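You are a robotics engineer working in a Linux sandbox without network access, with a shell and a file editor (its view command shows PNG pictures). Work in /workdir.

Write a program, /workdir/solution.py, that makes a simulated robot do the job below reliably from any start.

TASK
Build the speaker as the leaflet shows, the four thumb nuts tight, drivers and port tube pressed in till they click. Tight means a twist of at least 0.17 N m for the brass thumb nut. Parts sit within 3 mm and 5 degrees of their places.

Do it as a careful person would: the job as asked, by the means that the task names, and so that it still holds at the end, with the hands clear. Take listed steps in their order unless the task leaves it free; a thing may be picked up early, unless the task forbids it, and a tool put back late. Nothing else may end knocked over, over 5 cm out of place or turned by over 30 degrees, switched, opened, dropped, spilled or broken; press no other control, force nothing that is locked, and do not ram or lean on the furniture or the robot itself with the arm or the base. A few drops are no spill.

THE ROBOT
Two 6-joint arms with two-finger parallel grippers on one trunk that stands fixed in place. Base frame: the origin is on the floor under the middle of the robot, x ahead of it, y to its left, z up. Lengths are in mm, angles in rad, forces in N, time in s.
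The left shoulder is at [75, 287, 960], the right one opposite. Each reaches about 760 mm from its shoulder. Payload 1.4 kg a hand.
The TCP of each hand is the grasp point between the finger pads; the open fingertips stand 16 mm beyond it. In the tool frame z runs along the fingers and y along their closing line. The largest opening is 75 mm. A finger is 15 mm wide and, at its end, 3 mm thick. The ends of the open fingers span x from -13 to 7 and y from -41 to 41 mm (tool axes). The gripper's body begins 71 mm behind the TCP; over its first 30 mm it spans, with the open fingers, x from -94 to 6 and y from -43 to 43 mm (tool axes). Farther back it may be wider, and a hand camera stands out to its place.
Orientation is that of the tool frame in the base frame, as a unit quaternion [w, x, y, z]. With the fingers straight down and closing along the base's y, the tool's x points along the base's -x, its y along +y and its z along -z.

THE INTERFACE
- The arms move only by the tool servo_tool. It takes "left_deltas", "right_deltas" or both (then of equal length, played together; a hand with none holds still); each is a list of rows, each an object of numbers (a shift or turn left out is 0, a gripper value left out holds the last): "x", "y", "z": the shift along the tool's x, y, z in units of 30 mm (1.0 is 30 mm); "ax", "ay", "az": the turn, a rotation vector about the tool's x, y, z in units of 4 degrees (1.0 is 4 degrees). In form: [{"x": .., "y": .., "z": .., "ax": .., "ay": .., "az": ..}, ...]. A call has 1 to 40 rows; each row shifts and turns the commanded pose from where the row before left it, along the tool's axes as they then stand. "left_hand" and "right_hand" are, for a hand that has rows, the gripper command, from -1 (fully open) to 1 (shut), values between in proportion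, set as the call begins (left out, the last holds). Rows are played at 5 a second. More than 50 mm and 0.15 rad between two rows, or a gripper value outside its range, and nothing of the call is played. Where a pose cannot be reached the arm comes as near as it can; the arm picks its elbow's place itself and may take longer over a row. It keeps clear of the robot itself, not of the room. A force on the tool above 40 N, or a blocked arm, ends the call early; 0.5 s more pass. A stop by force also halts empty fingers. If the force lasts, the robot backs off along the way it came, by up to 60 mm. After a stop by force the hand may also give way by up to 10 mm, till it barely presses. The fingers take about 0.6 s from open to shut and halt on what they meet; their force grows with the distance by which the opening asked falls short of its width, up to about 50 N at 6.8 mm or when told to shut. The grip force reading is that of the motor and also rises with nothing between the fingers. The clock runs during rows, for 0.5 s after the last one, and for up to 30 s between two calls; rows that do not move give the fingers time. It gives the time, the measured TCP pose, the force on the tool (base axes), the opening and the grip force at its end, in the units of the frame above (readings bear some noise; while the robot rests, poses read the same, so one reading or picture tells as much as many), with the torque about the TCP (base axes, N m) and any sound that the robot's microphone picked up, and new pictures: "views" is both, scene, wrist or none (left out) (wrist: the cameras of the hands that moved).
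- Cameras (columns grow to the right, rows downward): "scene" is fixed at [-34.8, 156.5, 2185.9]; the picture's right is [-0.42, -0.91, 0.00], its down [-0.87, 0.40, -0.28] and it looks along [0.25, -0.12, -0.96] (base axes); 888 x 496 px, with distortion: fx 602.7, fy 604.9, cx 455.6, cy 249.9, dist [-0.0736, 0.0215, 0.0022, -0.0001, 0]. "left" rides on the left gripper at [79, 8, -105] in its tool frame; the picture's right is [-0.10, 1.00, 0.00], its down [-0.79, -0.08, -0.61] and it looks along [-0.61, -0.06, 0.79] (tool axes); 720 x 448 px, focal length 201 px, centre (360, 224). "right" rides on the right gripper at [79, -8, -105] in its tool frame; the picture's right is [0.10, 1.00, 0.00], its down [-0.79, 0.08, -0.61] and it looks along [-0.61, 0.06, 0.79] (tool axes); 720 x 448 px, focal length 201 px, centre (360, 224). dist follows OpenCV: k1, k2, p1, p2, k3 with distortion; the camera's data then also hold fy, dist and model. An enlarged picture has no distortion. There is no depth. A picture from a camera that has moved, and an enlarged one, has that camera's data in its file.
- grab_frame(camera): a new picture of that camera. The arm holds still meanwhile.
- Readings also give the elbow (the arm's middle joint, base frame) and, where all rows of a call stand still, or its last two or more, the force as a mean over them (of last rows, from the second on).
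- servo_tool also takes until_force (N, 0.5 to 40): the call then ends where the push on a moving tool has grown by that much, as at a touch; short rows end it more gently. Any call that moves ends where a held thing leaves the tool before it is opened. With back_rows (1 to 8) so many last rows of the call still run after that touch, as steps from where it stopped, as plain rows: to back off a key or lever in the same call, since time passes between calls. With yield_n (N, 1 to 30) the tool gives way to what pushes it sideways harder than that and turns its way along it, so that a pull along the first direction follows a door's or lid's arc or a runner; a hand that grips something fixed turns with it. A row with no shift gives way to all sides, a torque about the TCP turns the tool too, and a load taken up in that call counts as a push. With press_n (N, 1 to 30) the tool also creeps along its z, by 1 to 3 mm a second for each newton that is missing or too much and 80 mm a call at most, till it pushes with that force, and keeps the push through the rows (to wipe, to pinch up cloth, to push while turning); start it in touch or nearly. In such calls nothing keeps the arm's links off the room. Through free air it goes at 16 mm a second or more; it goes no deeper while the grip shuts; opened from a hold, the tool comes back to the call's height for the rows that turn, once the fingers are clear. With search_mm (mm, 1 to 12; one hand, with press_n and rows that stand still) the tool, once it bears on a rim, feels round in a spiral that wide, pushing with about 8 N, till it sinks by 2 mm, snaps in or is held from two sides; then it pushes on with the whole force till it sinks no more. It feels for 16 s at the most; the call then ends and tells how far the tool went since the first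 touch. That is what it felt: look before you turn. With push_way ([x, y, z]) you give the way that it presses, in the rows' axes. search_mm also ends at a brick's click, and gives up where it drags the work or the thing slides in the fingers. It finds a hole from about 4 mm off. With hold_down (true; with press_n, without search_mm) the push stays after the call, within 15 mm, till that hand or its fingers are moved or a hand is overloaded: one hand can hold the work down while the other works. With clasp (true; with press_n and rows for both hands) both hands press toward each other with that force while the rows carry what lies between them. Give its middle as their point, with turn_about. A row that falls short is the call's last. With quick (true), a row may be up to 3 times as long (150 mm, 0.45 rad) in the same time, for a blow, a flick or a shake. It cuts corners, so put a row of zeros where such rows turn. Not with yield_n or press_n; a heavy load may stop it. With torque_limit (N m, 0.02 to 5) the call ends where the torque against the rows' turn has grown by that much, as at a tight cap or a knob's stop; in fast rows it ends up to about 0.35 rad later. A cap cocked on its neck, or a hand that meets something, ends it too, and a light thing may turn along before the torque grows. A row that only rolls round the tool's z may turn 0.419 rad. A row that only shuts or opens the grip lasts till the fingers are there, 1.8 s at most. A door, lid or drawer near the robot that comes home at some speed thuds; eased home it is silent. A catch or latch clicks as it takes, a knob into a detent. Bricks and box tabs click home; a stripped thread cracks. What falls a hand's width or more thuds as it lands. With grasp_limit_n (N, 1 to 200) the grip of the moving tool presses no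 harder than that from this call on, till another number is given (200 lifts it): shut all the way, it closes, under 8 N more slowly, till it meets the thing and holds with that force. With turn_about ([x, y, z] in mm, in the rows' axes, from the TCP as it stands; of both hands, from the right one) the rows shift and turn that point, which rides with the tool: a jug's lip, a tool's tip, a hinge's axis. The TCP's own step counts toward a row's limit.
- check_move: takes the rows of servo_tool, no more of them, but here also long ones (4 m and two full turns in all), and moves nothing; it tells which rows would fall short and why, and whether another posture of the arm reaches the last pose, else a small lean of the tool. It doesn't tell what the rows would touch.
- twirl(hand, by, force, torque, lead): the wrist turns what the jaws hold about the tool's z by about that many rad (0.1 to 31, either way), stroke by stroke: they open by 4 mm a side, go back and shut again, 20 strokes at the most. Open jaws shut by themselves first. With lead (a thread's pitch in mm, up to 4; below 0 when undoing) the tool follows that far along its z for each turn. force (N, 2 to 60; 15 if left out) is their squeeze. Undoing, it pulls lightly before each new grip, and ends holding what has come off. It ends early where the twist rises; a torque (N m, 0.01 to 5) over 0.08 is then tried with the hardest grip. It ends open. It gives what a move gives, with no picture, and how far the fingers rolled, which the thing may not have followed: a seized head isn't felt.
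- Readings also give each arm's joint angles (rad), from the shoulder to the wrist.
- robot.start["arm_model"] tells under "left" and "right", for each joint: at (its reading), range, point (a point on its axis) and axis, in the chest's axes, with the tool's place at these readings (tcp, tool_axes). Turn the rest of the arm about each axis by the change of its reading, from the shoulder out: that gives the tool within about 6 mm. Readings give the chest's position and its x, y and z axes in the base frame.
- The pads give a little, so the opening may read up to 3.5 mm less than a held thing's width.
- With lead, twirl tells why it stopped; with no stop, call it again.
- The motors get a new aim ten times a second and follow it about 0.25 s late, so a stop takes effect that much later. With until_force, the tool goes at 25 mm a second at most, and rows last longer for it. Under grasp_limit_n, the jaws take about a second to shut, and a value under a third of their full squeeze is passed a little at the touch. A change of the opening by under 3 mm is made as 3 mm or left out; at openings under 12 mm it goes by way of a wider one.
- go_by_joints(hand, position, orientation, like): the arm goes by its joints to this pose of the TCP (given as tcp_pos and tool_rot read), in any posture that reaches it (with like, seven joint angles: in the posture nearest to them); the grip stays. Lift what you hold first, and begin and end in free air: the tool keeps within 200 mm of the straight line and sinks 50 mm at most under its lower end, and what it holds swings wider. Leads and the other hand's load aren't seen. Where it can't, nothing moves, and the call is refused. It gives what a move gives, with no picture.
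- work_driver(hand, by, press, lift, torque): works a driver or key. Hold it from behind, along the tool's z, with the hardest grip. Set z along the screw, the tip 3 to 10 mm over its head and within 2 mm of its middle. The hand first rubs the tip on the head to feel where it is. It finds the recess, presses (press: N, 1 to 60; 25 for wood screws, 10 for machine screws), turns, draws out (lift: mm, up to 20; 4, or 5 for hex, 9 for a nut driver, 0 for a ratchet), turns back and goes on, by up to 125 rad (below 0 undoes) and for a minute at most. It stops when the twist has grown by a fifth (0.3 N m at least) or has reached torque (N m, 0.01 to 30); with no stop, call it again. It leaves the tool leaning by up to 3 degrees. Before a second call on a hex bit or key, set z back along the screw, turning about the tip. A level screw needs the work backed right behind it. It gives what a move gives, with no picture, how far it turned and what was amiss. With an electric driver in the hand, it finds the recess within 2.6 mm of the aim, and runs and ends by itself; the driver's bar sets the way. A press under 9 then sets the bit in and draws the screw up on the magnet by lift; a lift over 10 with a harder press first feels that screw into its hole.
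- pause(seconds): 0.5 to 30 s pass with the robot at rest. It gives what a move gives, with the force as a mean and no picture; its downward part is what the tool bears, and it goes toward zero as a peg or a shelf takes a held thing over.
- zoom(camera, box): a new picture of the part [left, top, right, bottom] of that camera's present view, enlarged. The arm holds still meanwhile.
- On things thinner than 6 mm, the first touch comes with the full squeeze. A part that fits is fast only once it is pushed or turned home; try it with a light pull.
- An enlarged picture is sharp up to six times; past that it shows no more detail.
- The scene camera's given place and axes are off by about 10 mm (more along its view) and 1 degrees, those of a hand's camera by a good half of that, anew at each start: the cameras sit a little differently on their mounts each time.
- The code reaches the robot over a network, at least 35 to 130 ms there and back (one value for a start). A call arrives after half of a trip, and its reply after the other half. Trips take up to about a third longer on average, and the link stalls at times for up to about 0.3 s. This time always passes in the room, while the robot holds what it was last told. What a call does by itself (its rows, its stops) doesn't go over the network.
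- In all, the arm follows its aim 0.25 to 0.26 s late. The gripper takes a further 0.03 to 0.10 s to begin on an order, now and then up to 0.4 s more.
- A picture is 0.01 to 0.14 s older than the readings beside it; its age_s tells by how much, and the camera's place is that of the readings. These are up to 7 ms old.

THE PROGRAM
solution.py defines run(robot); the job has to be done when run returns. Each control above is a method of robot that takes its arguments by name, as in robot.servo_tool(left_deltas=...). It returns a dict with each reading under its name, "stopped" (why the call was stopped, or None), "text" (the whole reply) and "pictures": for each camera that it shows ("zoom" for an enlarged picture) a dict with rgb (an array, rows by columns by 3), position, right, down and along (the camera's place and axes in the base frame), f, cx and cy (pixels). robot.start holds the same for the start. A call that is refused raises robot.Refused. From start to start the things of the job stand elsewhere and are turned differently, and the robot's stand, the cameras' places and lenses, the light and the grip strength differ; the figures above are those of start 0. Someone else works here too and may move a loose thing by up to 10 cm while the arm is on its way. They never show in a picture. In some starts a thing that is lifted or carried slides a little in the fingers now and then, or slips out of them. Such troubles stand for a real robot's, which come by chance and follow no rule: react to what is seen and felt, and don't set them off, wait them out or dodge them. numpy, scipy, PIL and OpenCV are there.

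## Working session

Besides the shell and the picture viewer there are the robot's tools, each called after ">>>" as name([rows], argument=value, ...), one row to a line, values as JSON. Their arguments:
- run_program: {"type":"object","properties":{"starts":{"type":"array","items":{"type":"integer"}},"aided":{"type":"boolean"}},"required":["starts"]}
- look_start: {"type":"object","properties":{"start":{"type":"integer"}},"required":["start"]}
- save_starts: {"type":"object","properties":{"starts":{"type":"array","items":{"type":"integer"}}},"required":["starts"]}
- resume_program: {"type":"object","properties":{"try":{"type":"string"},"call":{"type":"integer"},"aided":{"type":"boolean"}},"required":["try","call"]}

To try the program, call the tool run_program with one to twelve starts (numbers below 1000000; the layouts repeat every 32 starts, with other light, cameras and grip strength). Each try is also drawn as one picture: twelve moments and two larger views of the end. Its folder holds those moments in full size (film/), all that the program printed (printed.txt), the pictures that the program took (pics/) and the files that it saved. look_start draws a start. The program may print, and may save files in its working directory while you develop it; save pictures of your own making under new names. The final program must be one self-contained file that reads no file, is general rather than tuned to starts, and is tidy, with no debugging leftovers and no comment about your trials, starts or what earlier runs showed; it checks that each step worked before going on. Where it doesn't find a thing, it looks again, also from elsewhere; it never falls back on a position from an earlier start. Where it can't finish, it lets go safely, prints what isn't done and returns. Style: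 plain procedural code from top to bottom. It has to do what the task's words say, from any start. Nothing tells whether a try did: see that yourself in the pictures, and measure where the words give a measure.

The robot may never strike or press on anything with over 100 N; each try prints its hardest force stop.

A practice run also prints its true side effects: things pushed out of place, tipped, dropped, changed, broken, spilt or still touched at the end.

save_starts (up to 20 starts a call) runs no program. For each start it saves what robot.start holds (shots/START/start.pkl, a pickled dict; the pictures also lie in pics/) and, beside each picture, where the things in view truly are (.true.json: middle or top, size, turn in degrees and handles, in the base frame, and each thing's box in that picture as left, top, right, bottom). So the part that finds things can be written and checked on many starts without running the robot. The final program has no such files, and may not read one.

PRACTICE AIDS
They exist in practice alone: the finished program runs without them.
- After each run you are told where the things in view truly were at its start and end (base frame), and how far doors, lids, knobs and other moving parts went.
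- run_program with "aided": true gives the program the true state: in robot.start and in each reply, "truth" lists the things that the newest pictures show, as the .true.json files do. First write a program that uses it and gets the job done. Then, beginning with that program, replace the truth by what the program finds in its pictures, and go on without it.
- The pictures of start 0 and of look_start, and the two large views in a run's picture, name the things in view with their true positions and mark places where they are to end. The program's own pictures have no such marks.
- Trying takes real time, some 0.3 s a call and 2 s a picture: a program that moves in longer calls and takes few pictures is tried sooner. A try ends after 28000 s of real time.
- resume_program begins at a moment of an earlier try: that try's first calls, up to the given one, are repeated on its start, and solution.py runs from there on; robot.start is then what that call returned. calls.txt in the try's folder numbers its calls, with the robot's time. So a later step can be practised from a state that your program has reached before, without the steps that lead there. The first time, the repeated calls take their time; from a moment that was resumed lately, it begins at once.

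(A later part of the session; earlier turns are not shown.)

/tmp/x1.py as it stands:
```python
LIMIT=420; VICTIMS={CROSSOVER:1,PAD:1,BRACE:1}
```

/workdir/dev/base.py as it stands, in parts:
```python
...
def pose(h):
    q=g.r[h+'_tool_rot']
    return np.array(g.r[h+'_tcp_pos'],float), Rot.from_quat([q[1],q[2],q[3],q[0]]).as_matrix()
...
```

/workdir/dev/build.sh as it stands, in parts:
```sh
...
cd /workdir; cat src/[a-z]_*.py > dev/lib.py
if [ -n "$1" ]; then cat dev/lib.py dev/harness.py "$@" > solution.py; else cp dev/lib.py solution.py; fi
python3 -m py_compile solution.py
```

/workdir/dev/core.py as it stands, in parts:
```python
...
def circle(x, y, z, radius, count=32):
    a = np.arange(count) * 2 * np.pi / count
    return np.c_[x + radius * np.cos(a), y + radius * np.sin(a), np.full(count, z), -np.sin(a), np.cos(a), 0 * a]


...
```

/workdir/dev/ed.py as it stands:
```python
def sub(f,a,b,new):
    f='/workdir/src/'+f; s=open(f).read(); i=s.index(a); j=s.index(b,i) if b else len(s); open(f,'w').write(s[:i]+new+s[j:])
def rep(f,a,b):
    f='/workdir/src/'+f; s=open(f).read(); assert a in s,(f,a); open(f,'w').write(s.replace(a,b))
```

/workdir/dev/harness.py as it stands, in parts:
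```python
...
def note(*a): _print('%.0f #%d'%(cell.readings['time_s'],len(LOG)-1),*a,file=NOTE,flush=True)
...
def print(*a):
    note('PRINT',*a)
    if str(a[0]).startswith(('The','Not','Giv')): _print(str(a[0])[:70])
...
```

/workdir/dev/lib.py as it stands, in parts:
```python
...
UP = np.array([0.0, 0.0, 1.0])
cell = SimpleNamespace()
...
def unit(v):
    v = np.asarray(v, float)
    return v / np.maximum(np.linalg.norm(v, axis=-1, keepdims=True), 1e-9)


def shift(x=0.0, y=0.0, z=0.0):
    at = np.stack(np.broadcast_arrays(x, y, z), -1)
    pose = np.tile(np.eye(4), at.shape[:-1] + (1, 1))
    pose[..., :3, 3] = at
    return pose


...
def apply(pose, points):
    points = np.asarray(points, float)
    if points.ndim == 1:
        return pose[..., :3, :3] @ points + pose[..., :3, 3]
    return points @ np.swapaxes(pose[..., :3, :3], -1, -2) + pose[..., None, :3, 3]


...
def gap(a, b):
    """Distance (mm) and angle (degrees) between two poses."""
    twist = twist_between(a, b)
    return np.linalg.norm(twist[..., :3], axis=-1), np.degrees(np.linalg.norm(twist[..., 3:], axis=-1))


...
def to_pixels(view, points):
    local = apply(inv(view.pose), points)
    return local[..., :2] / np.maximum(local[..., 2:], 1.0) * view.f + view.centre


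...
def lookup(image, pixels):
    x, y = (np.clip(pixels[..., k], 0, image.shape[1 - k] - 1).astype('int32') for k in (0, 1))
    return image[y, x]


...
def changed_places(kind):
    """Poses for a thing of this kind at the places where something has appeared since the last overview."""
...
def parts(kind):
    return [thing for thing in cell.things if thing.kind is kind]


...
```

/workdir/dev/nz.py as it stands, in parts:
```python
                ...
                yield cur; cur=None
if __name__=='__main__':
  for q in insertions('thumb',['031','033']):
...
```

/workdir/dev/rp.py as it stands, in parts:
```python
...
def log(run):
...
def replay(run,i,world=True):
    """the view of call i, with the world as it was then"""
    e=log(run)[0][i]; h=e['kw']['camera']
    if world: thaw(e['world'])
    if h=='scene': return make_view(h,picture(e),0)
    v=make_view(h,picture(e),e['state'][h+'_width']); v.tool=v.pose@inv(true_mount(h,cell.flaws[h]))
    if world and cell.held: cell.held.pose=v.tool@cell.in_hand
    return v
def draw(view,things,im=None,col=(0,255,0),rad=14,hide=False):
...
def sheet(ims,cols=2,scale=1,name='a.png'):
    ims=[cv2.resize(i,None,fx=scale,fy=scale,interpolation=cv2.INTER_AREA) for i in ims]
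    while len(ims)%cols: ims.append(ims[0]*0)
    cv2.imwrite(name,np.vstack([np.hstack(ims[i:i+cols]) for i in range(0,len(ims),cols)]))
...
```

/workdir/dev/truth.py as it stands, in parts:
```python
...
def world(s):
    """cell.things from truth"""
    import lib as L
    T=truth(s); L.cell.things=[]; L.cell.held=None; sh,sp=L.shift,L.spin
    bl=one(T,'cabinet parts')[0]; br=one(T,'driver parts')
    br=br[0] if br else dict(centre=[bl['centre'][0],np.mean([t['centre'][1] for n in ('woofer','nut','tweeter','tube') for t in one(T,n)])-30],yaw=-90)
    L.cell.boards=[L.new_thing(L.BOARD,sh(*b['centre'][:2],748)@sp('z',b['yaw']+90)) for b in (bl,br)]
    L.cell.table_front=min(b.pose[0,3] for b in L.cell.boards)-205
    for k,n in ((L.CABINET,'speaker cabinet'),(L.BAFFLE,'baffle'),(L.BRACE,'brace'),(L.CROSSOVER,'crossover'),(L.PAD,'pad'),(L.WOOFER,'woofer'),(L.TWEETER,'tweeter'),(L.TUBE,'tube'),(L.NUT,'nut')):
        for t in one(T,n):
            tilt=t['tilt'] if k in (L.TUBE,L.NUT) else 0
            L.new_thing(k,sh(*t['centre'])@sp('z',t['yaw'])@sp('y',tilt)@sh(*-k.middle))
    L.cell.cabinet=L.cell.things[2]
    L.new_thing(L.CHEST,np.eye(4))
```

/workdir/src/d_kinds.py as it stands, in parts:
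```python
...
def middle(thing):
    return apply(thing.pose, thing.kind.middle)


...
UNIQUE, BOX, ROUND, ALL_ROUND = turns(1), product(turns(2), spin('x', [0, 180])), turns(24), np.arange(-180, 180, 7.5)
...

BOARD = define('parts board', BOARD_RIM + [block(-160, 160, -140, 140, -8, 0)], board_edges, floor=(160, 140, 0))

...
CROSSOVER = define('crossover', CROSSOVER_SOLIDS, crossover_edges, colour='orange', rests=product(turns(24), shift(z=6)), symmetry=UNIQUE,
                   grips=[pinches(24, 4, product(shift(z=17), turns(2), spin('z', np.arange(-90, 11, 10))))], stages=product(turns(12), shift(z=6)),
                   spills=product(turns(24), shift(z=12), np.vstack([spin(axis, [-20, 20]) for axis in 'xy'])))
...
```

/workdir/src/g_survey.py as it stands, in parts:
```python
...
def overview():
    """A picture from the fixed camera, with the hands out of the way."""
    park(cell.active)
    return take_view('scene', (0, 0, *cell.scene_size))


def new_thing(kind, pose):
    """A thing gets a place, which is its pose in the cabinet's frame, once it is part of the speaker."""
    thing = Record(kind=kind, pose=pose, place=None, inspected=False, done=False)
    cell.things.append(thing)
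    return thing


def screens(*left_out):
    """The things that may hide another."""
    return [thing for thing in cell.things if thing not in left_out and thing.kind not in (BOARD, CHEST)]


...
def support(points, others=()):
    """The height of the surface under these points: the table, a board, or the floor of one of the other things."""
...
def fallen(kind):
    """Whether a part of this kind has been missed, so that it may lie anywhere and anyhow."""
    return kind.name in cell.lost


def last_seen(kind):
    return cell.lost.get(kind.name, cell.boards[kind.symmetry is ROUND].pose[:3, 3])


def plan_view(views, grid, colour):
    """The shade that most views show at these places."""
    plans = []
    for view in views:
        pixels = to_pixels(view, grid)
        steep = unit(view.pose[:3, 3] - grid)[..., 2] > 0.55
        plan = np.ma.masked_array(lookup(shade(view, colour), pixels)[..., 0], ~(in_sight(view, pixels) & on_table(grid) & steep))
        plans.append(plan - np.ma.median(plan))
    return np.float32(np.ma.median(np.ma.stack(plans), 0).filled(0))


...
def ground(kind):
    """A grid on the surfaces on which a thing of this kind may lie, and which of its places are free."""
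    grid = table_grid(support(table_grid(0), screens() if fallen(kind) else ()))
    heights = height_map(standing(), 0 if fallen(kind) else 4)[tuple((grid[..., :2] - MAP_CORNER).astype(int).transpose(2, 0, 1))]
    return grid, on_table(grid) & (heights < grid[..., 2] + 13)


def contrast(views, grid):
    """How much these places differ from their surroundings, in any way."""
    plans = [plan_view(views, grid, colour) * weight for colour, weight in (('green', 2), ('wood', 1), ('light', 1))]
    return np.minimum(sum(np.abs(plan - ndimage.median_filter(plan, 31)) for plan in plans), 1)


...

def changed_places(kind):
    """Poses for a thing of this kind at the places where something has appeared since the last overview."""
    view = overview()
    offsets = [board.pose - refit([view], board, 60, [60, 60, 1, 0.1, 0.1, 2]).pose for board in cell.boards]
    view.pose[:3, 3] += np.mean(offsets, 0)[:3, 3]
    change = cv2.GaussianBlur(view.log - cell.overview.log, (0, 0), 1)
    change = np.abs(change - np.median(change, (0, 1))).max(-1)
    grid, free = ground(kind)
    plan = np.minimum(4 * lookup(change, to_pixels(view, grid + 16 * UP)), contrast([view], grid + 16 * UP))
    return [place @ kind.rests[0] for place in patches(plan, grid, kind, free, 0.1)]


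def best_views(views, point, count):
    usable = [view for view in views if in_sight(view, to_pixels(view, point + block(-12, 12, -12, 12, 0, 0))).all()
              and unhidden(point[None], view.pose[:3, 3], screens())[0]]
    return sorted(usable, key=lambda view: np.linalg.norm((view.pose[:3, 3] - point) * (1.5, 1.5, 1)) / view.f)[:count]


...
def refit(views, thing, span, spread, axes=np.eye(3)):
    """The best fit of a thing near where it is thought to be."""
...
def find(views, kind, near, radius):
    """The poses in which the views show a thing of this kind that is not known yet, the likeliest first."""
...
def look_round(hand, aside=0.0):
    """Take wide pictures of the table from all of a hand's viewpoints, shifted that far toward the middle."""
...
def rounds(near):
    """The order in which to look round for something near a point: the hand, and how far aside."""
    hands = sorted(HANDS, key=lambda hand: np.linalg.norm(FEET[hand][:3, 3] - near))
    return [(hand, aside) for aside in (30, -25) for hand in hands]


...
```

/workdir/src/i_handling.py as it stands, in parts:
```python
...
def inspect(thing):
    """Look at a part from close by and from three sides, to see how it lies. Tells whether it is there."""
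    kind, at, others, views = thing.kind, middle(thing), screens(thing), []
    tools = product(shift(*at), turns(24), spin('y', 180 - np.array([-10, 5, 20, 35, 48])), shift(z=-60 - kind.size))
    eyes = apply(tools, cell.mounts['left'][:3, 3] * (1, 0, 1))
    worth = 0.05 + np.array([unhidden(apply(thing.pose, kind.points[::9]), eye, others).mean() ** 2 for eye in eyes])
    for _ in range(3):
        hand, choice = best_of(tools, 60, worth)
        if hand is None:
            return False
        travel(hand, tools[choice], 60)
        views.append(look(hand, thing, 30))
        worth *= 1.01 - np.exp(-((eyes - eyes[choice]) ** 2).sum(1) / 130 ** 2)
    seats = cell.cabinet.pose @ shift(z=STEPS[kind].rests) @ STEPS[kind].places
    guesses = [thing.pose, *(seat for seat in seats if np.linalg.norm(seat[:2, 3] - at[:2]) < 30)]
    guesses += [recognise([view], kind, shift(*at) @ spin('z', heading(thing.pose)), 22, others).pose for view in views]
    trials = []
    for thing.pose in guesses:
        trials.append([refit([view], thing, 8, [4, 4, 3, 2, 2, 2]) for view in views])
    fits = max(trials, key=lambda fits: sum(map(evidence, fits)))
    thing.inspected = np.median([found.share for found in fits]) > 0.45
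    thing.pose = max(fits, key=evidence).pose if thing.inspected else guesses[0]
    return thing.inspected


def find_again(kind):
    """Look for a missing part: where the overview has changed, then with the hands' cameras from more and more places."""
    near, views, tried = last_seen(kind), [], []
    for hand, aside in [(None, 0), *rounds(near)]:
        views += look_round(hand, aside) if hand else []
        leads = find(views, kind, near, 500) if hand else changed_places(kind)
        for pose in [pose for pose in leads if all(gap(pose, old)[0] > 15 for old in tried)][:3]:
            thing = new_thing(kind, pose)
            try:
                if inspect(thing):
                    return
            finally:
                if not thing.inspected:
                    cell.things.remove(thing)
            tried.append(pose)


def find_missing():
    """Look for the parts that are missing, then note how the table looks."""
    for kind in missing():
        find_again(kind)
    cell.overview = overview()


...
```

```bash
cd /workdir/dev && python3 - <<'E'
from ed import *
rep('d_kinds.py',"board_edges, floor=(160, 140, 0))","board_edges, symmetry=UNIQUE, floor=(160, 140, 0))")
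E
./build.sh dev/xinj.py /tmp/x1.py; ./nt.sh 034_start87 0 40 150 | tail -22
cat > ch.py <<'E'
from rp import *
import sys
def case(run,i,kind):
    L,E=log(run); S=[e['i'] for e in E if e['kw']['camera']=='scene']
    before=replay(run,S[S.index(i)-1]); v=replay(run,i); cell.overview=before; lib.overview=lambda:v
    keep={}; P=lib.patches
    def patches(plan,*a): keep['plan']=plan; return P(plan,*a)
    lib.patches=patches; p0=v.pose[:3,3].copy(); r=changed_places(kind); lib.patches=P
    T={t['name']:t for t in L[i]['r']['truth']}; off=middle(cell.cabinet)-T['speaker cabinet']['centre']
    print(run,i,kind.name,'cam',(v.pose[:3,3]-p0).round(),'leads',[tuple(apply(p,kind.middle).round().astype(int).tolist()) for p in r[:5]],'true',[tuple((t['centre']+off).round().astype(int).tolist()) for t in L[i]['r']['truth'] if t['name'].endswith(kind.name)])
    im=draw(v,[t for t in cell.things]); 
    for p in r[:3]: cv2.circle(im,tuple(to_pixels(v,apply(p,kind.middle)).astype(int).tolist()),14,(0,0,255),1)
    pl=cv2.resize(np.uint8(keep['plan'][::-1,::-1]*255),(888,496)); return [im,cv2.cvtColor(pl,cv2.COLOR_GRAY2BGR)]
if __name__=='__main__':
    ims=[]
    for run in ('034_start65','034_start79','034_start87'):
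        i=log(run)[1][-1]['i']; ims+=case(run,i,CROSSOVER)
    sheet(ims,2,0.8)
E
python3 ch.py
```

```text
 r=fn(*a,**k)
 File "solution.py", line 1745, in bring_cabinet
 find_missing()
 ~~~~~~~~~~~~^^
 File "solution.py", line 1471, in find_missing
 find_again(kind)
 ~~~~~~~~~~^^^^^^
 File "solution.py", line 1456, in find_again
 leads = find(views, kind, near, 500) if hand else changed_places(kind)
 ~~~~~~~~~~~~~~^^^^^^
 File "solution.py", line 1971, in g
 r=fn(*a,**k)
 File "solution.py", line 1014, in changed_places
 offsets = [board.pose - refit([view], board, 60, [60, 60, 1, 0.1, 0.1, 2]).pose for board in cell.boards]
 ~~~~~^^^^^^^^^^^^^^^^^^^^^^^^^^^^^^^^^^^^^^^^^^^^^
 File "solution.py", line 1943, in refit
 f=_refit(views,thing,*a,**k)
 File "solution.py", line 1046, in refit
 turn = [0] if thing.kind.symmetry is ROUND or span < 4 else [-spread[5] / 2, 0, spread[5] / 2]
 ^^^^^^^^^^^^^^^^^^^
'Record' object has no attribute 'symmetry'

034_start65 68 crossover cam [-8. 16.  0.] leads [(390, 184, 766), (438, 232, 766), (250, 520, 758)] true [(395, 184, 762)]
034_start79 66 crossover cam [ -0. -18.   0.] leads [(306, -52, 758), (322, 20, 773), (310, 172, 758), (566, -180, 766), (586, -332, 766)] true [(462, 265, 766)]
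034_start87 34 crossover cam [-8. -4. -0.] leads [] true [(386, 148, 768)]Traceback (most recent call last):
  File "/workdir/dev/ch.py", line 18, in <module>
    sheet(ims,2,0.8)
    ~~~~~^^^^^^^^^^^
  File "/workdir/dev/rp.py", line 48, in sheet
    cv2.imwrite(name,np.vstack([np.hstack(ims[i:i+cols]) for i in range(0,len(ims),cols)]))
                                ~~~~~~~~~^^^^^^^^^^^^^^^
    return _nx.concatenate(arrs, 1, dtype=dtype, casting=casting)
           ~~~~~~~~~~~~~~~^^^^^^^^^^^^^^^^^^^^^^^^^^^^^^^^^^^^^^^
ValueError: all the input array dimensions except for the concatenation axis must match exactly, but along dimension 0, the array at index 0 has size 398 and the array at index 1 has size 397
```

View /workdir/dev/a.png

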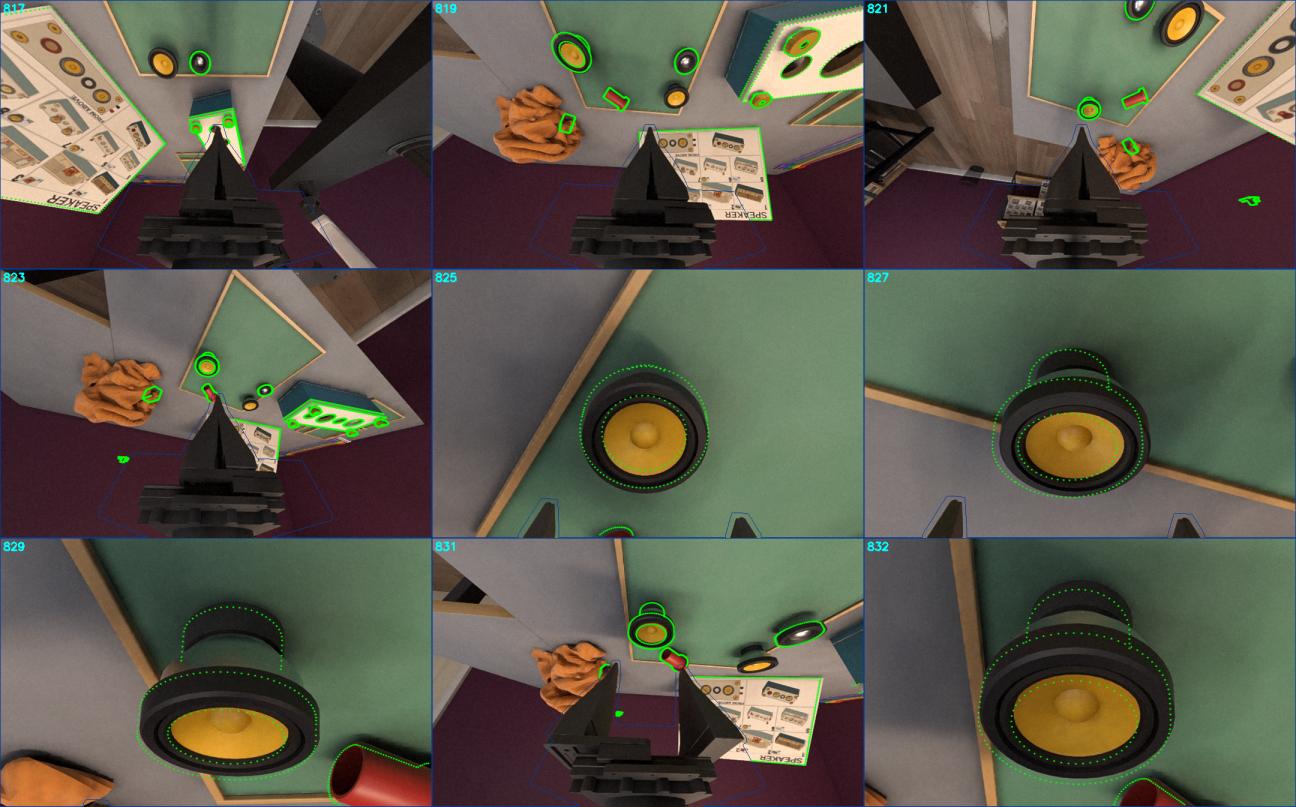

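```bash
cd /workdir/dev && sed -i 's/,(888,496)); return/,im.shape[1::-1]); return/' ch.py && python3 ch.py >/dev/null; grep -v "^ \|Trace" ../runs/034_start87/note.txt | head -20 | cut -c1-120;  grep -v "^ \|Trace" ../runs/034_start79/note.txt | grep -v refit | sed -n 17,40p | cut -c1-160
```

```text
0 #0 LOOK ROUND left 0
36 #15 LOOK ROUND right 0
98 #32     parts board (429.1 215.5 746.0 y-0.4 t0.0) 
98 #32     parts board (417.3 -422.6 746.0 y-1.7 t0.0) 
98 #32     cabinet (451.9 -96.9 794.5 y-94.3 t0.0) placed
98 #32     baffle (516.1 214.8 768.0 y-90.4 t0.0) 
98 #32     leaflet (718.0 -87.2 871.1 y-10.1 t1.5) 
98 #32     window brace (400.1 299.8 781.9 y90.0 t1.1) 
98 #32     crossover (392.3 150.0 767.4 y-59.7 t7.8) 
98 #32     damping pad (318.5 156.2 767.9 y-0.6 t1.5) 
98 #32     damping pad (318.0 257.3 767.9 y83.3 t2.7) 
98 #32     thumb nut (483.0 -325.3 755.7 y-0.2 t1.8) 
98 #32     thumb nut (603.3 -346.4 747.8 y1.4 t3.3) 
98 #32     thumb nut (245.1 -433.0 748.9 y-2.8 t5.5) 
98 #32     thumb nut (391.7 -407.3 755.8 y2.4 t4.3) 
98 #32     woofer (316.2 -208.5 759.2 y2.5 t3.2) 
98 #32     woofer (415.8 -531.8 769.1 y15.3 t0.6) 
98 #32     tweeter (412.6 -306.0 760.8 y1.9 t1.1) 
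98 #32 CHECKPOINT cabinet real 83 cpu 23
AttributeError: 'Record' object has no attribute 'symmetry'
95 #32     woofer (579.0 -152.3 766.9 y6.8 t1.3) 
95 #32     tweeter (492.7 -158.6 760.3 y-5.9 t1.8) 
95 #32     port tube (598.3 -301.3 765.0 y-12.7 t87.5) 
95 #32 CHECKPOINT cabinet real 76 cpu 18
98 #34 TAKE cabinet (572.4 47.2 825.0 y-89.0 t0.0) left span 19 (526.8 53.1 812.9 y-89.0 t21.0) merit 0.36 final (424.9 90.6 825.0 y-135.0 t0.0)
116 #41   taken F [ 1.3 -0.8 -6.4] T [-0.29  0.11  0.03] w 18.9 g 59.8 
116 #41 SET DOWN (424.9 90.6 825.0 y-135.0 t0.0)
125 #44   let go F [-0.5  0.7  2. ] T [ 0.07 -0.35  0.13] w 18.9 g 59.3 
130 #48 CHECKPOINT cabinet real 105 cpu 20
136 #50 CHECKPOINT fill crossover real 111 cpu 22
140 #52 TAKE crossover (468.1 262.8 752.4 y-140.7 t3.8) left span 24 (463.3 268.2 779.6 y140.6 t31.2) merit 0.44 final (459.1 126.8 757.5 y-134.7 t0.0)
152 #58   taken F [-0.2 -0.7 -1.6] T [-0.04 -0.03  0.  ] w 22.8 g 59.0 
152 #58 INJECT crossover (458.6 266.9 819.7 y141.5 t31.1)
155 #60 PRINT dropped; trying again
155 #60 GET CLEAR F [-0.6  0.7 -0.1] T [ 0.01 -0.02  0.05] w 0.0 g 45.5 
155 #60 FORGET crossover (465.3 261.6 797.6 y-140.9 t5.1)
159 #63 LOOK AGAIN
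159 #64 CHECKPOINT fill crossover real 126 cpu 22
AttributeError: 'Record' object has no attribute 'symmetry'
```

View /workdir/dev/a.png

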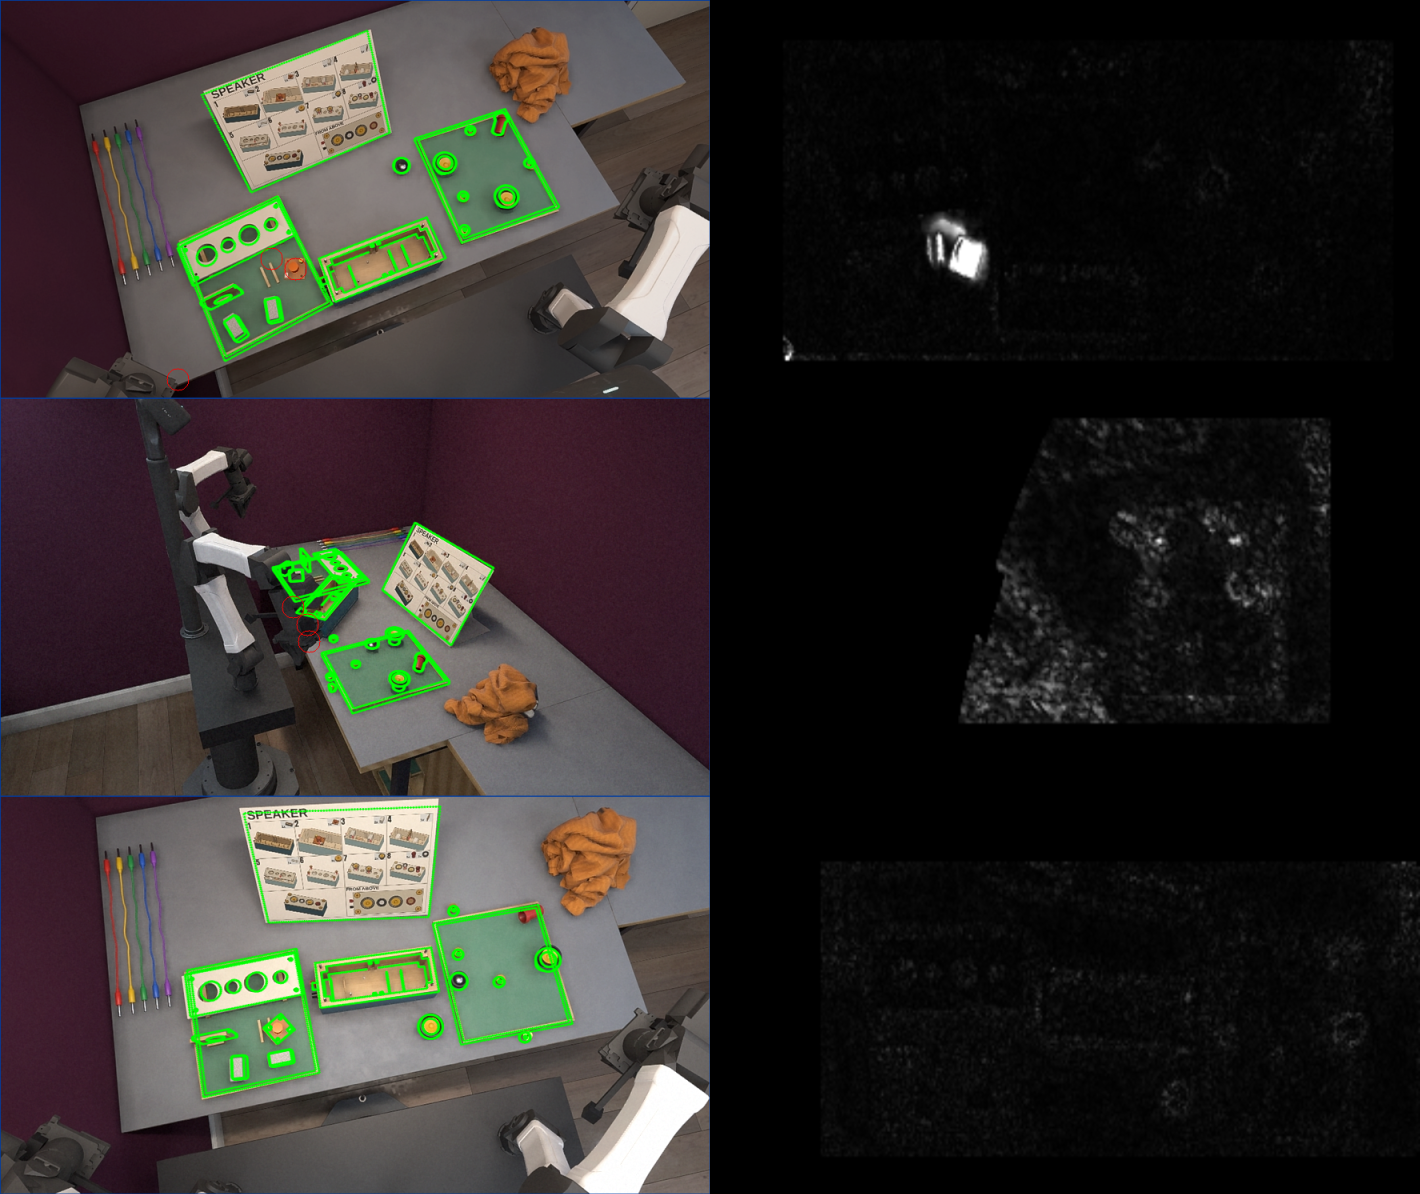

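```bash
cd /workdir/dev && python3 - <<'E'
from ed import *
rep('g_survey.py',"steep = unit(view.pose[:3, 3] - grid)[..., 2] > 0.55","steep = unit(view.pose[:3, 3] - grid)[..., 2] > 110 / view.f")
sub('g_survey.py','def changed_places','def best_views','''def changed_places(kind):
    """Poses for a thing of this kind at the places where something has appeared since the last overview."""
    view, before = overview(), cell.overview.smooth
    offsets = [board.pose - refit([view], board, 60, [60, 60, 1, 0.1, 0.1, 2]).pose for board in cell.boards]
    view.pose[:3, 3] += np.mean(offsets, 0)[:3, 3]
    change = cv2.GaussianBlur(view.smooth - before * np.median(view.smooth / before, (0, 1)), (0, 0), 1)
    change = np.abs(change).max(-1) / (view.smooth + before + 100).mean(-1)
    grid, free = ground(kind)
    plan = np.minimum(12 * lookup(change, to_pixels(view, grid + 16 * UP)), contrast([view], grid + 16 * UP))
    return [place @ kind.rests[0] for place in patches(plan, grid, kind, free, 0.12)]


''')
sub('i_handling.py','def find_again','def find_missing','''def find_again(kind):
    """Look for a missing part where the overview has changed and where it was last seen, then from more and more places."""
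    near, views, tried = last_seen(kind), [], []
    leads = changed_places(kind)[:2] + [shift(*near[:2], support(near, screens())) @ kind.rests[0]] * fallen(kind)
    for hand, aside in [(None, 0), *rounds(near)]:
        if hand:
            views += look_round(hand, aside)
            leads = find(views, kind, near, 500)
        for pose in [pose for pose in leads if all(gap(pose, old)[0] > 15 for old in tried)][:3]:
            thing = new_thing(kind, pose)
            try:
                if inspect(thing):
                    return
            finally:
                if not thing.inspected:
                    cell.things.remove(thing)
            tried.append(pose)


''')
E
./build.sh dev/xinj.py /tmp/x1.py; python3 ch.py
```

```text
034_start65 68 crossover cam [-8. 16.  0.] leads [(390, 184, 766), (438, 232, 766)] true [(395, 184, 762)]
034_start79 66 crossover cam [ -0. -18.   0.] leads [(450, 284, 766)] true [(462, 265, 766)]
034_start87 34 crossover cam [-8. -4. -0.] leads [] true [(386, 148, 768)]
```

```bash
cd /workdir/dev && python3 - <<'E'
from ed import *
rep('i_handling.py','''    thing.inspected = np.median([found.share for found in fits]) > 0.45
    thing.pose = max(fits, key=evidence).pose if thing.inspected else guesses[0]
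''','''    best = max(fits, key=evidence).pose
    new = all(np.linalg.norm(middle(other) - apply(best, kind.middle)) > 0.7 * kind.size for other in parts(kind) if other is not thing)
    thing.inspected = new and np.median([found.share for found in fits]) > 0.45
    thing.pose = best if thing.inspected else guesses[0]
''')
s=open('harness.py').read()
s+='''_evidence=evidence
def _shares(r,t): note('  shares',[round(float(f.share),2) for f in getattr(cell,'dev_fits',[])])
'''*0
open('harness.py','w').write(s)
E
./build.sh dev/xinj.py
```

```text
(no output)
```

>>> run_program(starts=[65,67,69,72,74,76,79,85], aided=true)

```text
start 65: the program ran to its end; ended at 1347 s after 611 calls; force stops 0; side effects: none; picture: runs/035_start65/film.png
truly, at the start (base frame, mm): speaker cabinet middle [419.0, -57.0, 794.0], turned -95.0 degrees; crossover middle [419.0, 214.0, 768.0], turned 160.0 degrees; window brace middle [393.0, 363.0, 782.0], turned -85.0 degrees; damping pad middle [313.0, 355.0, 768.0], turned -77.0 degrees; damping pad middle [319.0, 261.0, 768.0], turned 80.0 degrees; speaker baffle middle [518.0, 289.0, 768.0], turned -85.0 degrees; woofer middle [506.0, -288.0, 768.0], turned 44.0 degrees; woofer middle [356.0, -393.0, 768.0], turned 99.0 degrees; tweeter middle [553.0, -184.0, 753.0], turned 91.0 degrees; port tube middle [561.0, -492.0, 765.0], turned 138.0 degrees; brass thumb nut middle [322.0, -258.0, 755.0], turned 3.0 degrees; brass thumb nut middle [407.0, -298.0, 755.0], turned -144.0 degrees; brass thumb nut middle [424.0, -510.0, 755.0], turned -87.0 degrees; brass thumb nut middle [578.0, -409.0, 755.0], turned 133.0 degrees; driver parts board middle [450.0, -388.0, 746.0], turned -93.0 degrees; cabinet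 parts board middle [431.0, 281.0, 753.0], turned -85.0 degrees
truly, at the end (base frame, mm): speaker cabinet middle [321.0, -13.0, 794.0], turned -91.0 degrees; crossover middle [323.0, 24.0, 769.0], turned -91.0 degrees; window brace middle [321.0, -19.0, 789.0], turned -1.0 degrees; damping pad middle [320.0, -70.0, 775.0], turned -92.0 degrees; damping pad middle [322.0, 74.0, 775.0], turned -91.0 degrees; speaker baffle middle [321.0, -20.0, 831.0], turned -91.0 degrees; woofer middle [323.0, 63.0, 826.0], turned 103.0 degrees; woofer middle [320.0, -51.0, 826.0], turned -159.0 degrees; tweeter middle [322.0, 6.0, 833.0], turned 7.0 degrees; port tube middle [319.0, -112.0, 819.0], turned -108.0 degrees; brass thumb nut middle [358.0, -146.0, 850.0], turned 108.0 degrees; brass thumb nut middle [284.0, 104.0, 850.0], turned 84.0 degrees; brass thumb nut middle [278.0, -144.0, 850.0], turned -112.0 degrees; brass thumb nut middle [364.0, 102.0, 850.0], turned -145.0 degrees; cabinet parts board middle [430.0, 281.0, 753.0], turned -85.0 degrees; driver parts board middle [450.0, -388.0, 746.0], turned -93.0 degrees
Not done: thumb nut, thumb nut, thumb nut, thumb nut
t 1347 real 1160 from 00:00

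start 67: the program ran to its end; ended at 1749 s after 756 calls; force stops 0; side effects: none; picture: runs/035_start67/film.png
truly, at the start (base frame, mm): speaker cabinet middle [411.0, 36.0, 794.0], turned 30.0 degrees; crossover middle [431.0, 254.0, 762.0], turned 18.0 degrees; window brace middle [415.0, 429.0, 782.0], turned -90.0 degrees; damping pad middle [336.0, 420.0, 768.0], turned 112.0 degrees; damping pad middle [349.0, 327.0, 768.0], turned -27.0 degrees; speaker baffle middle [533.0, 344.0, 768.0], turned -90.0 degrees; woofer middle [312.0, -216.0, 768.0], turned 1.0 degrees; woofer middle [316.0, -394.0, 768.0], turned 1.0 degrees; tweeter middle [543.0, -280.0, 761.0], turned -161.0 degrees; port tube middle [461.0, -339.0, 765.0], turned -43.0 degrees; brass thumb nut middle [473.0, -199.0, 755.0], turned 163.0 degrees; brass thumb nut middle [424.0, -145.0, 747.0], turned -53.0 degrees; brass thumb nut middle [360.0, -322.0, 755.0], turned 179.0 degrees; brass thumb nut middle [610.0, -331.0, 750.0], turned -149.0 degrees; driver parts board middle [440.0, -324.0, 746.0], turned -92.0 degrees; cabinet parts board middle [445.0, 344.0, 753.0], turned -90.0 degrees
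truly, at the end (base frame, mm): speaker cabinet middle [344.0, 58.0, 794.0], turned -89.0 degrees; crossover middle [342.0, 95.0, 769.0], turned -89.0 degrees; window brace middle [344.0, 52.0, 789.0], turned 2.0 degrees; damping pad middle [345.0, 0.0, 775.0], turned 91.0 degrees; damping pad middle [343.0, 144.0, 775.0], turned -89.0 degrees; speaker baffle middle [343.0, 50.0, 831.0], turned -89.0 degrees; woofer middle [342.0, 133.0, 826.0], turned -18.0 degrees; woofer middle [344.0, 19.0, 826.0], turned 17.0 degrees; tweeter middle [343.0, 76.0, 833.0], turned -71.0 degrees; port tube middle [346.0, -42.0, 819.0], turned 132.0 degrees; brass thumb nut middle [386.0, -73.0, 850.0], turned -154.0 degrees; brass thumb nut middle [381.0, 175.0, 850.0], turned 53.0 degrees; brass thumb nut middle [301.0, 173.0, 850.0], turned 174.0 degrees; brass thumb nut middle [306.0, -75.0, 850.0], turned -78.0 degrees; cabinet parts board middle [446.0, 344.0, 753.0], turned -90.0 degrees; driver parts board middle [440.0, -325.0, 746.0], turned -92.0 degrees
Not done: thumb nut, thumb nut, thumb nut, thumb nut
t 1749 real 1507 from 00:00

start 69: the program ran to its end; ended at 1159 s after 564 calls; force stops 0; side effects: none; picture: runs/035_start69/film.png
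truly, at the start (base frame, mm): speaker cabinet middle [321.0, -102.0, 794.0], turned 97.0 degrees; crossover middle [351.0, 207.0, 767.0], turned -92.0 degrees; window brace middle [373.0, 297.0, 782.0], turned -89.0 degrees; damping pad middle [293.0, 270.0, 768.0], turned 1.0 degrees; damping pad middle [283.0, 188.0, 768.0], turned 174.0 degrees; speaker baffle middle [492.0, 214.0, 768.0], turned -89.0 degrees; woofer middle [578.0, -365.0, 760.0], turned 60.0 degrees; woofer middle [353.0, -510.0, 768.0], turned -126.0 degrees; tweeter middle [359.0, -378.0, 761.0], turned 87.0 degrees; port tube middle [471.0, -530.0, 767.0], turned -67.0 degrees; brass thumb nut middle [271.0, -312.0, 755.0], turned 33.0 degrees; brass thumb nut middle [324.0, -322.0, 755.0], turned -72.0 degrees; brass thumb nut middle [249.0, -356.0, 755.0], turned 98.0 degrees; brass thumb nut middle [214.0, -537.0, 751.0], turned -90.0 degrees; driver parts board middle [395.0, -412.0, 746.0], turned -90.0 degrees; cabinet parts board middle [404.0, 212.0, 753.0], turned -89.0 degrees
truly, at the end (base frame, mm): speaker cabinet middle [304.0, -79.0, 794.0], turned -89.0 degrees; crossover middle [304.0, -43.0, 769.0], turned -89.0 degrees; window brace middle [305.0, -86.0, 789.0], turned 1.0 degrees; damping pad middle [302.0, 7.0, 775.0], turned -89.0 degrees; damping pad middle [304.0, -136.0, 775.0], turned 91.0 degrees; speaker baffle middle [304.0, -87.0, 831.0], turned -89.0 degrees; woofer middle [303.0, -5.0, 826.0], turned 109.0 degrees; woofer middle [304.0, -118.0, 826.0], turned -48.0 degrees; tweeter middle [303.0, -61.0, 833.0], turned -27.0 degrees; port tube middle [305.0, -179.0, 819.0], turned 30.0 degrees; brass thumb nut middle [263.0, 36.0, 850.0], turned -22.0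 degrees; brass thumb nut middle [346.0, -211.0, 850.0], turned -1.0 degrees; brass thumb nut middle [266.0, -212.0, 850.0], turned 145.0 degrees; brass thumb nut middle [343.0, 37.0, 850.0], turned 101.0 degrees; driver parts board middle [395.0, -412.0, 746.0], turned -90.0 degrees; blue plug middle [502.0, 444.0, 747.0], turned -90.0 degrees
Not done: thumb nut, thumb nut, thumb nut, thumb nut
t 1159 real 1097 from 00:00

start 72: the program ran to its end; ended at 1987 s after 864 calls; force stops 0; side effects: none; picture: runs/035_start72/film.png
truly, at the start (base frame, mm): speaker cabinet middle [493.0, 88.0, 794.0], turned -173.0 degrees; crossover middle [431.0, 221.0, 761.0], turned 14.0 degrees; window brace middle [448.0, 471.0, 782.0], turned -86.0 degrees; damping pad middle [368.0, 488.0, 768.0], turned -114.0 degrees; damping pad middle [362.0, 349.0, 768.0], turned 96.0 degrees; speaker baffle middle [572.0, 395.0, 768.0], turned -86.0 degrees; woofer middle [585.0, -146.0, 768.0], turned 38.0 degrees; woofer middle [510.0, -253.0, 768.0], turned 30.0 degrees; tweeter middle [390.0, -69.0, 753.0], turned -114.0 degrees; port tube middle [484.0, -355.0, 765.0], turned -119.0 degrees; brass thumb nut middle [527.0, -71.0, 747.0], turned 173.0 degrees; brass thumb nut middle [481.0, -170.0, 755.0], turned 56.0 degrees; brass thumb nut middle [652.0, -296.0, 755.0], turned 51.0 degrees; brass thumb nut middle [591.0, -251.0, 755.0], turned 175.0 degrees; cabinet parts board middle [484.0, 389.0, 753.0], turned -86.0 degrees; driver parts board middle [506.0, -262.0, 746.0], turned -90.0 degrees
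truly, at the end (base frame, mm): speaker cabinet middle [466.0, 100.0, 794.0], turned -121.0 degrees; crossover middle [485.0, 132.0, 769.0], turned -121.0 degrees; window brace middle [463.0, 94.0, 789.0], turned 149.0 degrees; damping pad middle [440.0, 59.0, 779.0], turned -121.0 degrees; damping pad middle [509.0, 173.0, 775.0], turned -121.0 degrees; speaker baffle middle [461.0, 93.0, 831.0], turned -121.0 degrees; woofer middle [445.0, 66.0, 826.0], turned 109.0 degrees; woofer middle [504.0, 164.0, 826.0], turned 163.0 degrees; tweeter middle [474.0, 115.0, 833.0], turned 114.0 degrees; port tube middle [414.0, 14.0, 819.0], turned 175.0 degrees; brass thumb nut middle [432.0, -34.0, 850.0], turned -173.0 degrees; brass thumb nut middle [492.0, 220.0, 850.0], turned 94.0 degrees; brass thumb nut middle [560.0, 179.0, 850.0], turned 172.0 degrees; brass thumb nut middle [363.0, 8.0, 850.0], turned 66.0 degrees; cabinet parts board middle [484.0, 389.0, 753.0], turned -86.0 degrees
Not done: damping pad, thumb nut, thumb nut, thumb nut, thumb nut
t 1987 real 1662 from 00:00

start 74: the program ran to its end; ended at 1431 s after 649 calls; force stops 1, the hardest at 40 N; side effects: none; picture: runs/035_start74/film.png
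truly, at the start (base frame, mm): speaker cabinet middle [385.0, -100.0, 794.0], turned 13.0 degrees; crossover middle [347.0, 180.0, 768.0], turned 49.0 degrees; window brace middle [353.0, 275.0, 782.0], turned -89.0 degrees; damping pad middle [261.0, 209.0, 768.0], turned 84.0 degrees; damping pad middle [264.0, 86.0, 768.0], turned 91.0 degrees; speaker baffle middle [473.0, 192.0, 768.0], turned -89.0 degrees; woofer middle [508.0, -352.0, 768.0], turned 10.0 degrees; woofer middle [410.0, -504.0, 768.0], turned 152.0 degrees; tweeter middle [290.0, -317.0, 761.0], turned -132.0 degrees; port tube middle [287.0, -395.0, 765.0], turned -150.0 degrees; brass thumb nut middle [547.0, -233.0, 747.0], turned -151.0 degrees; brass thumb nut middle [338.0, -233.0, 747.0], turned 132.0 degrees; brass thumb nut middle [287.0, -535.0, 755.0], turned -17.0 degrees; brass thumb nut middle [407.0, -412.0, 755.0], turned 166.0 degrees; cabinet parts board middle [385.0, 190.0, 753.0], turned -89.0 degrees; driver parts board middle [395.0, -412.0, 746.0], turned -90.0 degrees
truly, at the end (base frame, mm): speaker cabinet middle [400.0, -102.0, 794.0], turned -77.0 degrees; crossover middle [392.0, -66.0, 769.0], turned -77.0 degrees; window brace middle [402.0, -107.0, 789.0], turned 13.0 degrees; damping pad middle [413.0, -157.0, 775.0], turned -76.0 degrees; damping pad middle [380.0, -19.0, 775.0], turned -77.0 degrees; speaker baffle middle [401.0, -109.0, 831.0], turned -77.0 degrees; woofer middle [383.0, -28.0, 826.0], turned 119.0 degrees; woofer middle [408.0, -139.0, 826.0], turned -93.0 degrees; tweeter middle [396.0, -83.0, 833.0], turned 1.0 degrees; port tube middle [422.0, -198.0, 819.0], turned 13.0 degrees; brass thumb nut middle [413.0, 20.0, 850.0],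 turned -83.0 degrees; brass thumb nut middle [469.0, -221.0, 850.0], turned 111.0 degrees; brass thumb nut middle [391.0, -239.0, 850.0], turned 6.0 degrees; brass thumb nut middle [335.0, 2.0, 850.0], turned -83.0 degrees; driver parts board middle [395.0, -412.0, 746.0], turned -90.0 degrees; blue plug middle [502.0, 444.0, 747.0], turned -90.0 degrees
Not done: thumb nut, thumb nut, thumb nut, thumb nut
t 1430 real 1271 from 00:00

start 76: the program ran to its end; ended at 1346 s after 600 calls; force stops 0; side effects: none; picture: runs/035_start76/film.png
truly, at the start (base frame, mm): speaker cabinet middle [454.0, 32.0, 794.0], turned -7.0 degrees; crossover middle [381.0, 250.0, 762.0], turned -179.0 degrees; window brace middle [387.0, 416.0, 782.0], turned -89.0 degrees; damping pad middle [306.0, 344.0, 768.0], turned -96.0 degrees; damping pad middle [299.0, 260.0, 768.0], turned -44.0 degrees; speaker baffle middle [506.0, 332.0, 768.0], turned -89.0 degrees; woofer middle [568.0, -282.0, 768.0], turned 28.0 degrees; woofer middle [493.0, -379.0, 768.0], turned -177.0 degrees; tweeter middle [373.0, -131.0, 753.0], turned -153.0 degrees; port tube middle [457.0, -441.0, 765.0], turned 53.0 degrees; brass thumb nut middle [511.0, -103.0, 747.0], turned 171.0 degrees; brass thumb nut middle [443.0, -244.0, 755.0], turned 160.0 degrees; brass thumb nut middle [287.0, -345.0, 755.0], turned -178.0 degrees; brass thumb nut middle [455.0, -305.0, 755.0], turned 59.0 degrees; driver parts board middle [432.0, -321.0, 746.0], turned -88.0 degrees; cabinet parts board middle [418.0, 331.0, 753.0], turned -89.0 degrees
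truly, at the end (base frame, mm): speaker cabinet middle [389.0, 25.0, 794.0], turned -61.0 degrees; crossover middle [371.0, 56.0, 769.0], turned -61.0 degrees; window brace middle [391.0, 19.0, 789.0], turned 29.0 degrees; damping pad middle [418.0, -26.0, 775.0], turned 119.0 degrees; damping pad middle [345.0, 100.0, 775.0], turned -61.0 degrees; speaker baffle middle [393.0, 17.0, 831.0], turned -61.0 degrees; woofer middle [352.0, 89.0, 826.0], turned -45.0 degrees; woofer middle [408.0, -10.0, 826.0], turned -118.0 degrees; tweeter middle [380.0, 39.0, 833.0], turned -117.0 degrees; port tube middle [438.0, -63.0, 819.0], turned 132.0 degrees; brass thumb nut middle [418.0, -110.0, 850.0], turned 121.0 degrees; brass thumb nut middle [488.0, -71.0, 850.0], turned 21.0 degrees; brass thumb nut middle [367.0, 145.0, 850.0], turned -11.0 degrees; brass thumb nut middle [297.0, 106.0, 850.0], turned -68.0 degrees; cabinet parts board middle [418.0, 331.0, 753.0], turned -89.0 degrees; driver parts board middle [432.0, -321.0, 746.0], turned -88.0 degrees
Not done: thumb nut, thumb nut, thumb nut, thumb nut
t 1346 real 1175 from 00:00

start 79: the program ran to its end; ended at 1885 s after 825 calls; force stops 0; side effects: none; picture: runs/035_start79/film.png
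truly, at the start (base frame, mm): speaker cabinet middle [581.0, 53.0, 794.0], turned -89.0 degrees; crossover middle [476.0, 261.0, 765.0], turned -141.0 degrees; window brace middle [454.0, 460.0, 782.0], turned -86.0 degrees; damping pad middle [365.0, 445.0, 768.0], turned 124.0 degrees; damping pad middle [389.0, 374.0, 768.0], turned -106.0 degrees; speaker baffle middle [577.0, 383.0, 768.0], turned -86.0 degrees; woofer middle [585.0, -155.0, 768.0], turned -27.0 degrees; woofer middle [502.0, -363.0, 768.0], turned -23.0 degrees; tweeter middle [499.0, -161.0, 761.0], turned 128.0 degrees; port tube middle [604.0, -304.0, 765.0], turned 144.0 degrees; brass thumb nut middle [415.0, -224.0, 755.0], turned 103.0 degrees; brass thumb nut middle [398.0, -62.0, 747.0], turned 36.0 degrees; brass thumb nut middle [314.0, -290.0, 751.0], turned -88.0 degrees; brass thumb nut middle [325.0, -242.0, 750.0], turned -16.0 degrees; driver parts board middle [495.0, -262.0, 746.0], turned -90.0 degrees; cabinet parts board middle [490.0, 377.0, 753.0], turned -86.0 degrees
truly, at the end (base frame, mm): speaker cabinet middle [444.0, 98.0, 794.0], turned -135.0 degrees; crossover middle [470.0, 125.0, 769.0], turned -135.0 degrees; window brace middle [440.0, 94.0, 789.0], turned 135.0 degrees; damping pad middle [402.0, 58.0, 775.0], turned 45.0 degrees; damping pad middle [504.0, 160.0, 775.0], turned -135.0 degrees; speaker baffle middle [438.0, 93.0, 831.0], turned -135.0 degrees; woofer middle [496.0, 152.0, 826.0], turned -86.0 degrees; woofer middle [416.0, 71.0, 826.0], turned 22.0 degrees; tweeter middle [456.0, 111.0, 833.0], turned 149.0 degrees; port tube middle [374.0, 27.0, 819.0], turned 132.0 degrees; brass thumb nut middle [379.0, -23.0, 850.0], turned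 -170.0 degrees; brass thumb nut middle [554.0, 152.0, 850.0], turned -17.0 degrees; brass thumb nut middle [322.0, 33.0, 850.0], turned 55.0 degrees; brass thumb nut middle [497.0, 209.0, 850.0], turned -6.0 degrees; cabinet parts board middle [490.0, 377.0, 753.0], turned -86.0 degrees
Not done: thumb nut, thumb nut, thumb nut, thumb nut
t 1884 real 1612 from 00:00

start 85: the program ran to its end; ended at 732 s after 272 calls; force stops 0; side effects: none; picture: runs/035_start85/film.png
truly, at the start (base frame, mm): speaker cabinet middle [370.0, -79.0, 794.0], turned -178.0 degrees; crossover middle [355.0, 94.0, 767.0], turned -108.0 degrees; window brace middle [356.0, 248.0, 782.0], turned -92.0 degrees; damping pad middle [275.0, 226.0, 768.0], turned -2.0 degrees; damping pad middle [278.0, 92.0, 768.0], turned 149.0 degrees; speaker baffle middle [471.0, 158.0, 768.0], turned -92.0 degrees; woofer middle [522.0, -359.0, 768.0], turned 44.0 degrees; woofer middle [325.0, -494.0, 768.0], turned 160.0 degrees; tweeter middle [512.0, -216.0, 753.0], turned -57.0 degrees; port tube middle [377.0, -400.0, 765.0], turned -14.0 degrees; brass thumb nut middle [300.0, -286.0, 755.0], turned 7.0 degrees; brass thumb nut middle [364.0, -220.0, 747.0], turned 44.0 degrees; brass thumb nut middle [518.0, -465.0, 755.0], turned -95.0 degrees; brass thumb nut middle [248.0, -297.0, 755.0], turned -41.0 degrees; cabinet parts board middle [383.0, 162.0, 753.0], turned -92.0 degrees; driver parts board middle [395.0, -412.0, 746.0], turned -90.0 degrees
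truly, at the end (base frame, mm): speaker cabinet middle [390.0, -81.0, 794.0], turned -178.0 degrees; crossover middle [427.0, -80.0, 769.0], turned -178.0 degrees; window brace middle [385.0, -81.0, 789.0], turned -87.0 degrees; damping pad middle [331.0, -81.0, 775.0], turned 2.0 degrees; damping pad middle [475.0, -77.0, 775.0], turned -178.0 degrees; speaker baffle middle [461.0, 161.0, 768.0], turned -92.0 degrees; woofer middle [522.0, -359.0, 768.0], turned 44.0 degrees; woofer middle [325.0, -494.0, 768.0], turned 160.0 degrees; tweeter middle [512.0, -216.0, 753.0], turned -57.0 degrees; port tube middle [377.0, -400.0, 765.0], turned -14.0 degrees; brass thumb nut middle [300.0, -286.0, 755.0], turned 7.0 degrees; brass thumb nut middle [364.0, -220.0, 747.0], turned 44.0 degrees; brass thumb nut middle [518.0, -465.0, 755.0], turned -95.0 degrees; brass thumb nut middle [248.0, -297.0, 755.0], turned -41.0 degrees; driver parts board middle [395.0, -412.0, 746.0], turned -90.0 degrees; blue plug middle [502.0, 444.0, 747.0], turned -90.0 degrees
Giving up: a baffle was not found
Not done: baffle, thumb nut, thumb nut, thumb nut, thumb nut, woofer, 
t 731 real 631 from 00:00
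```

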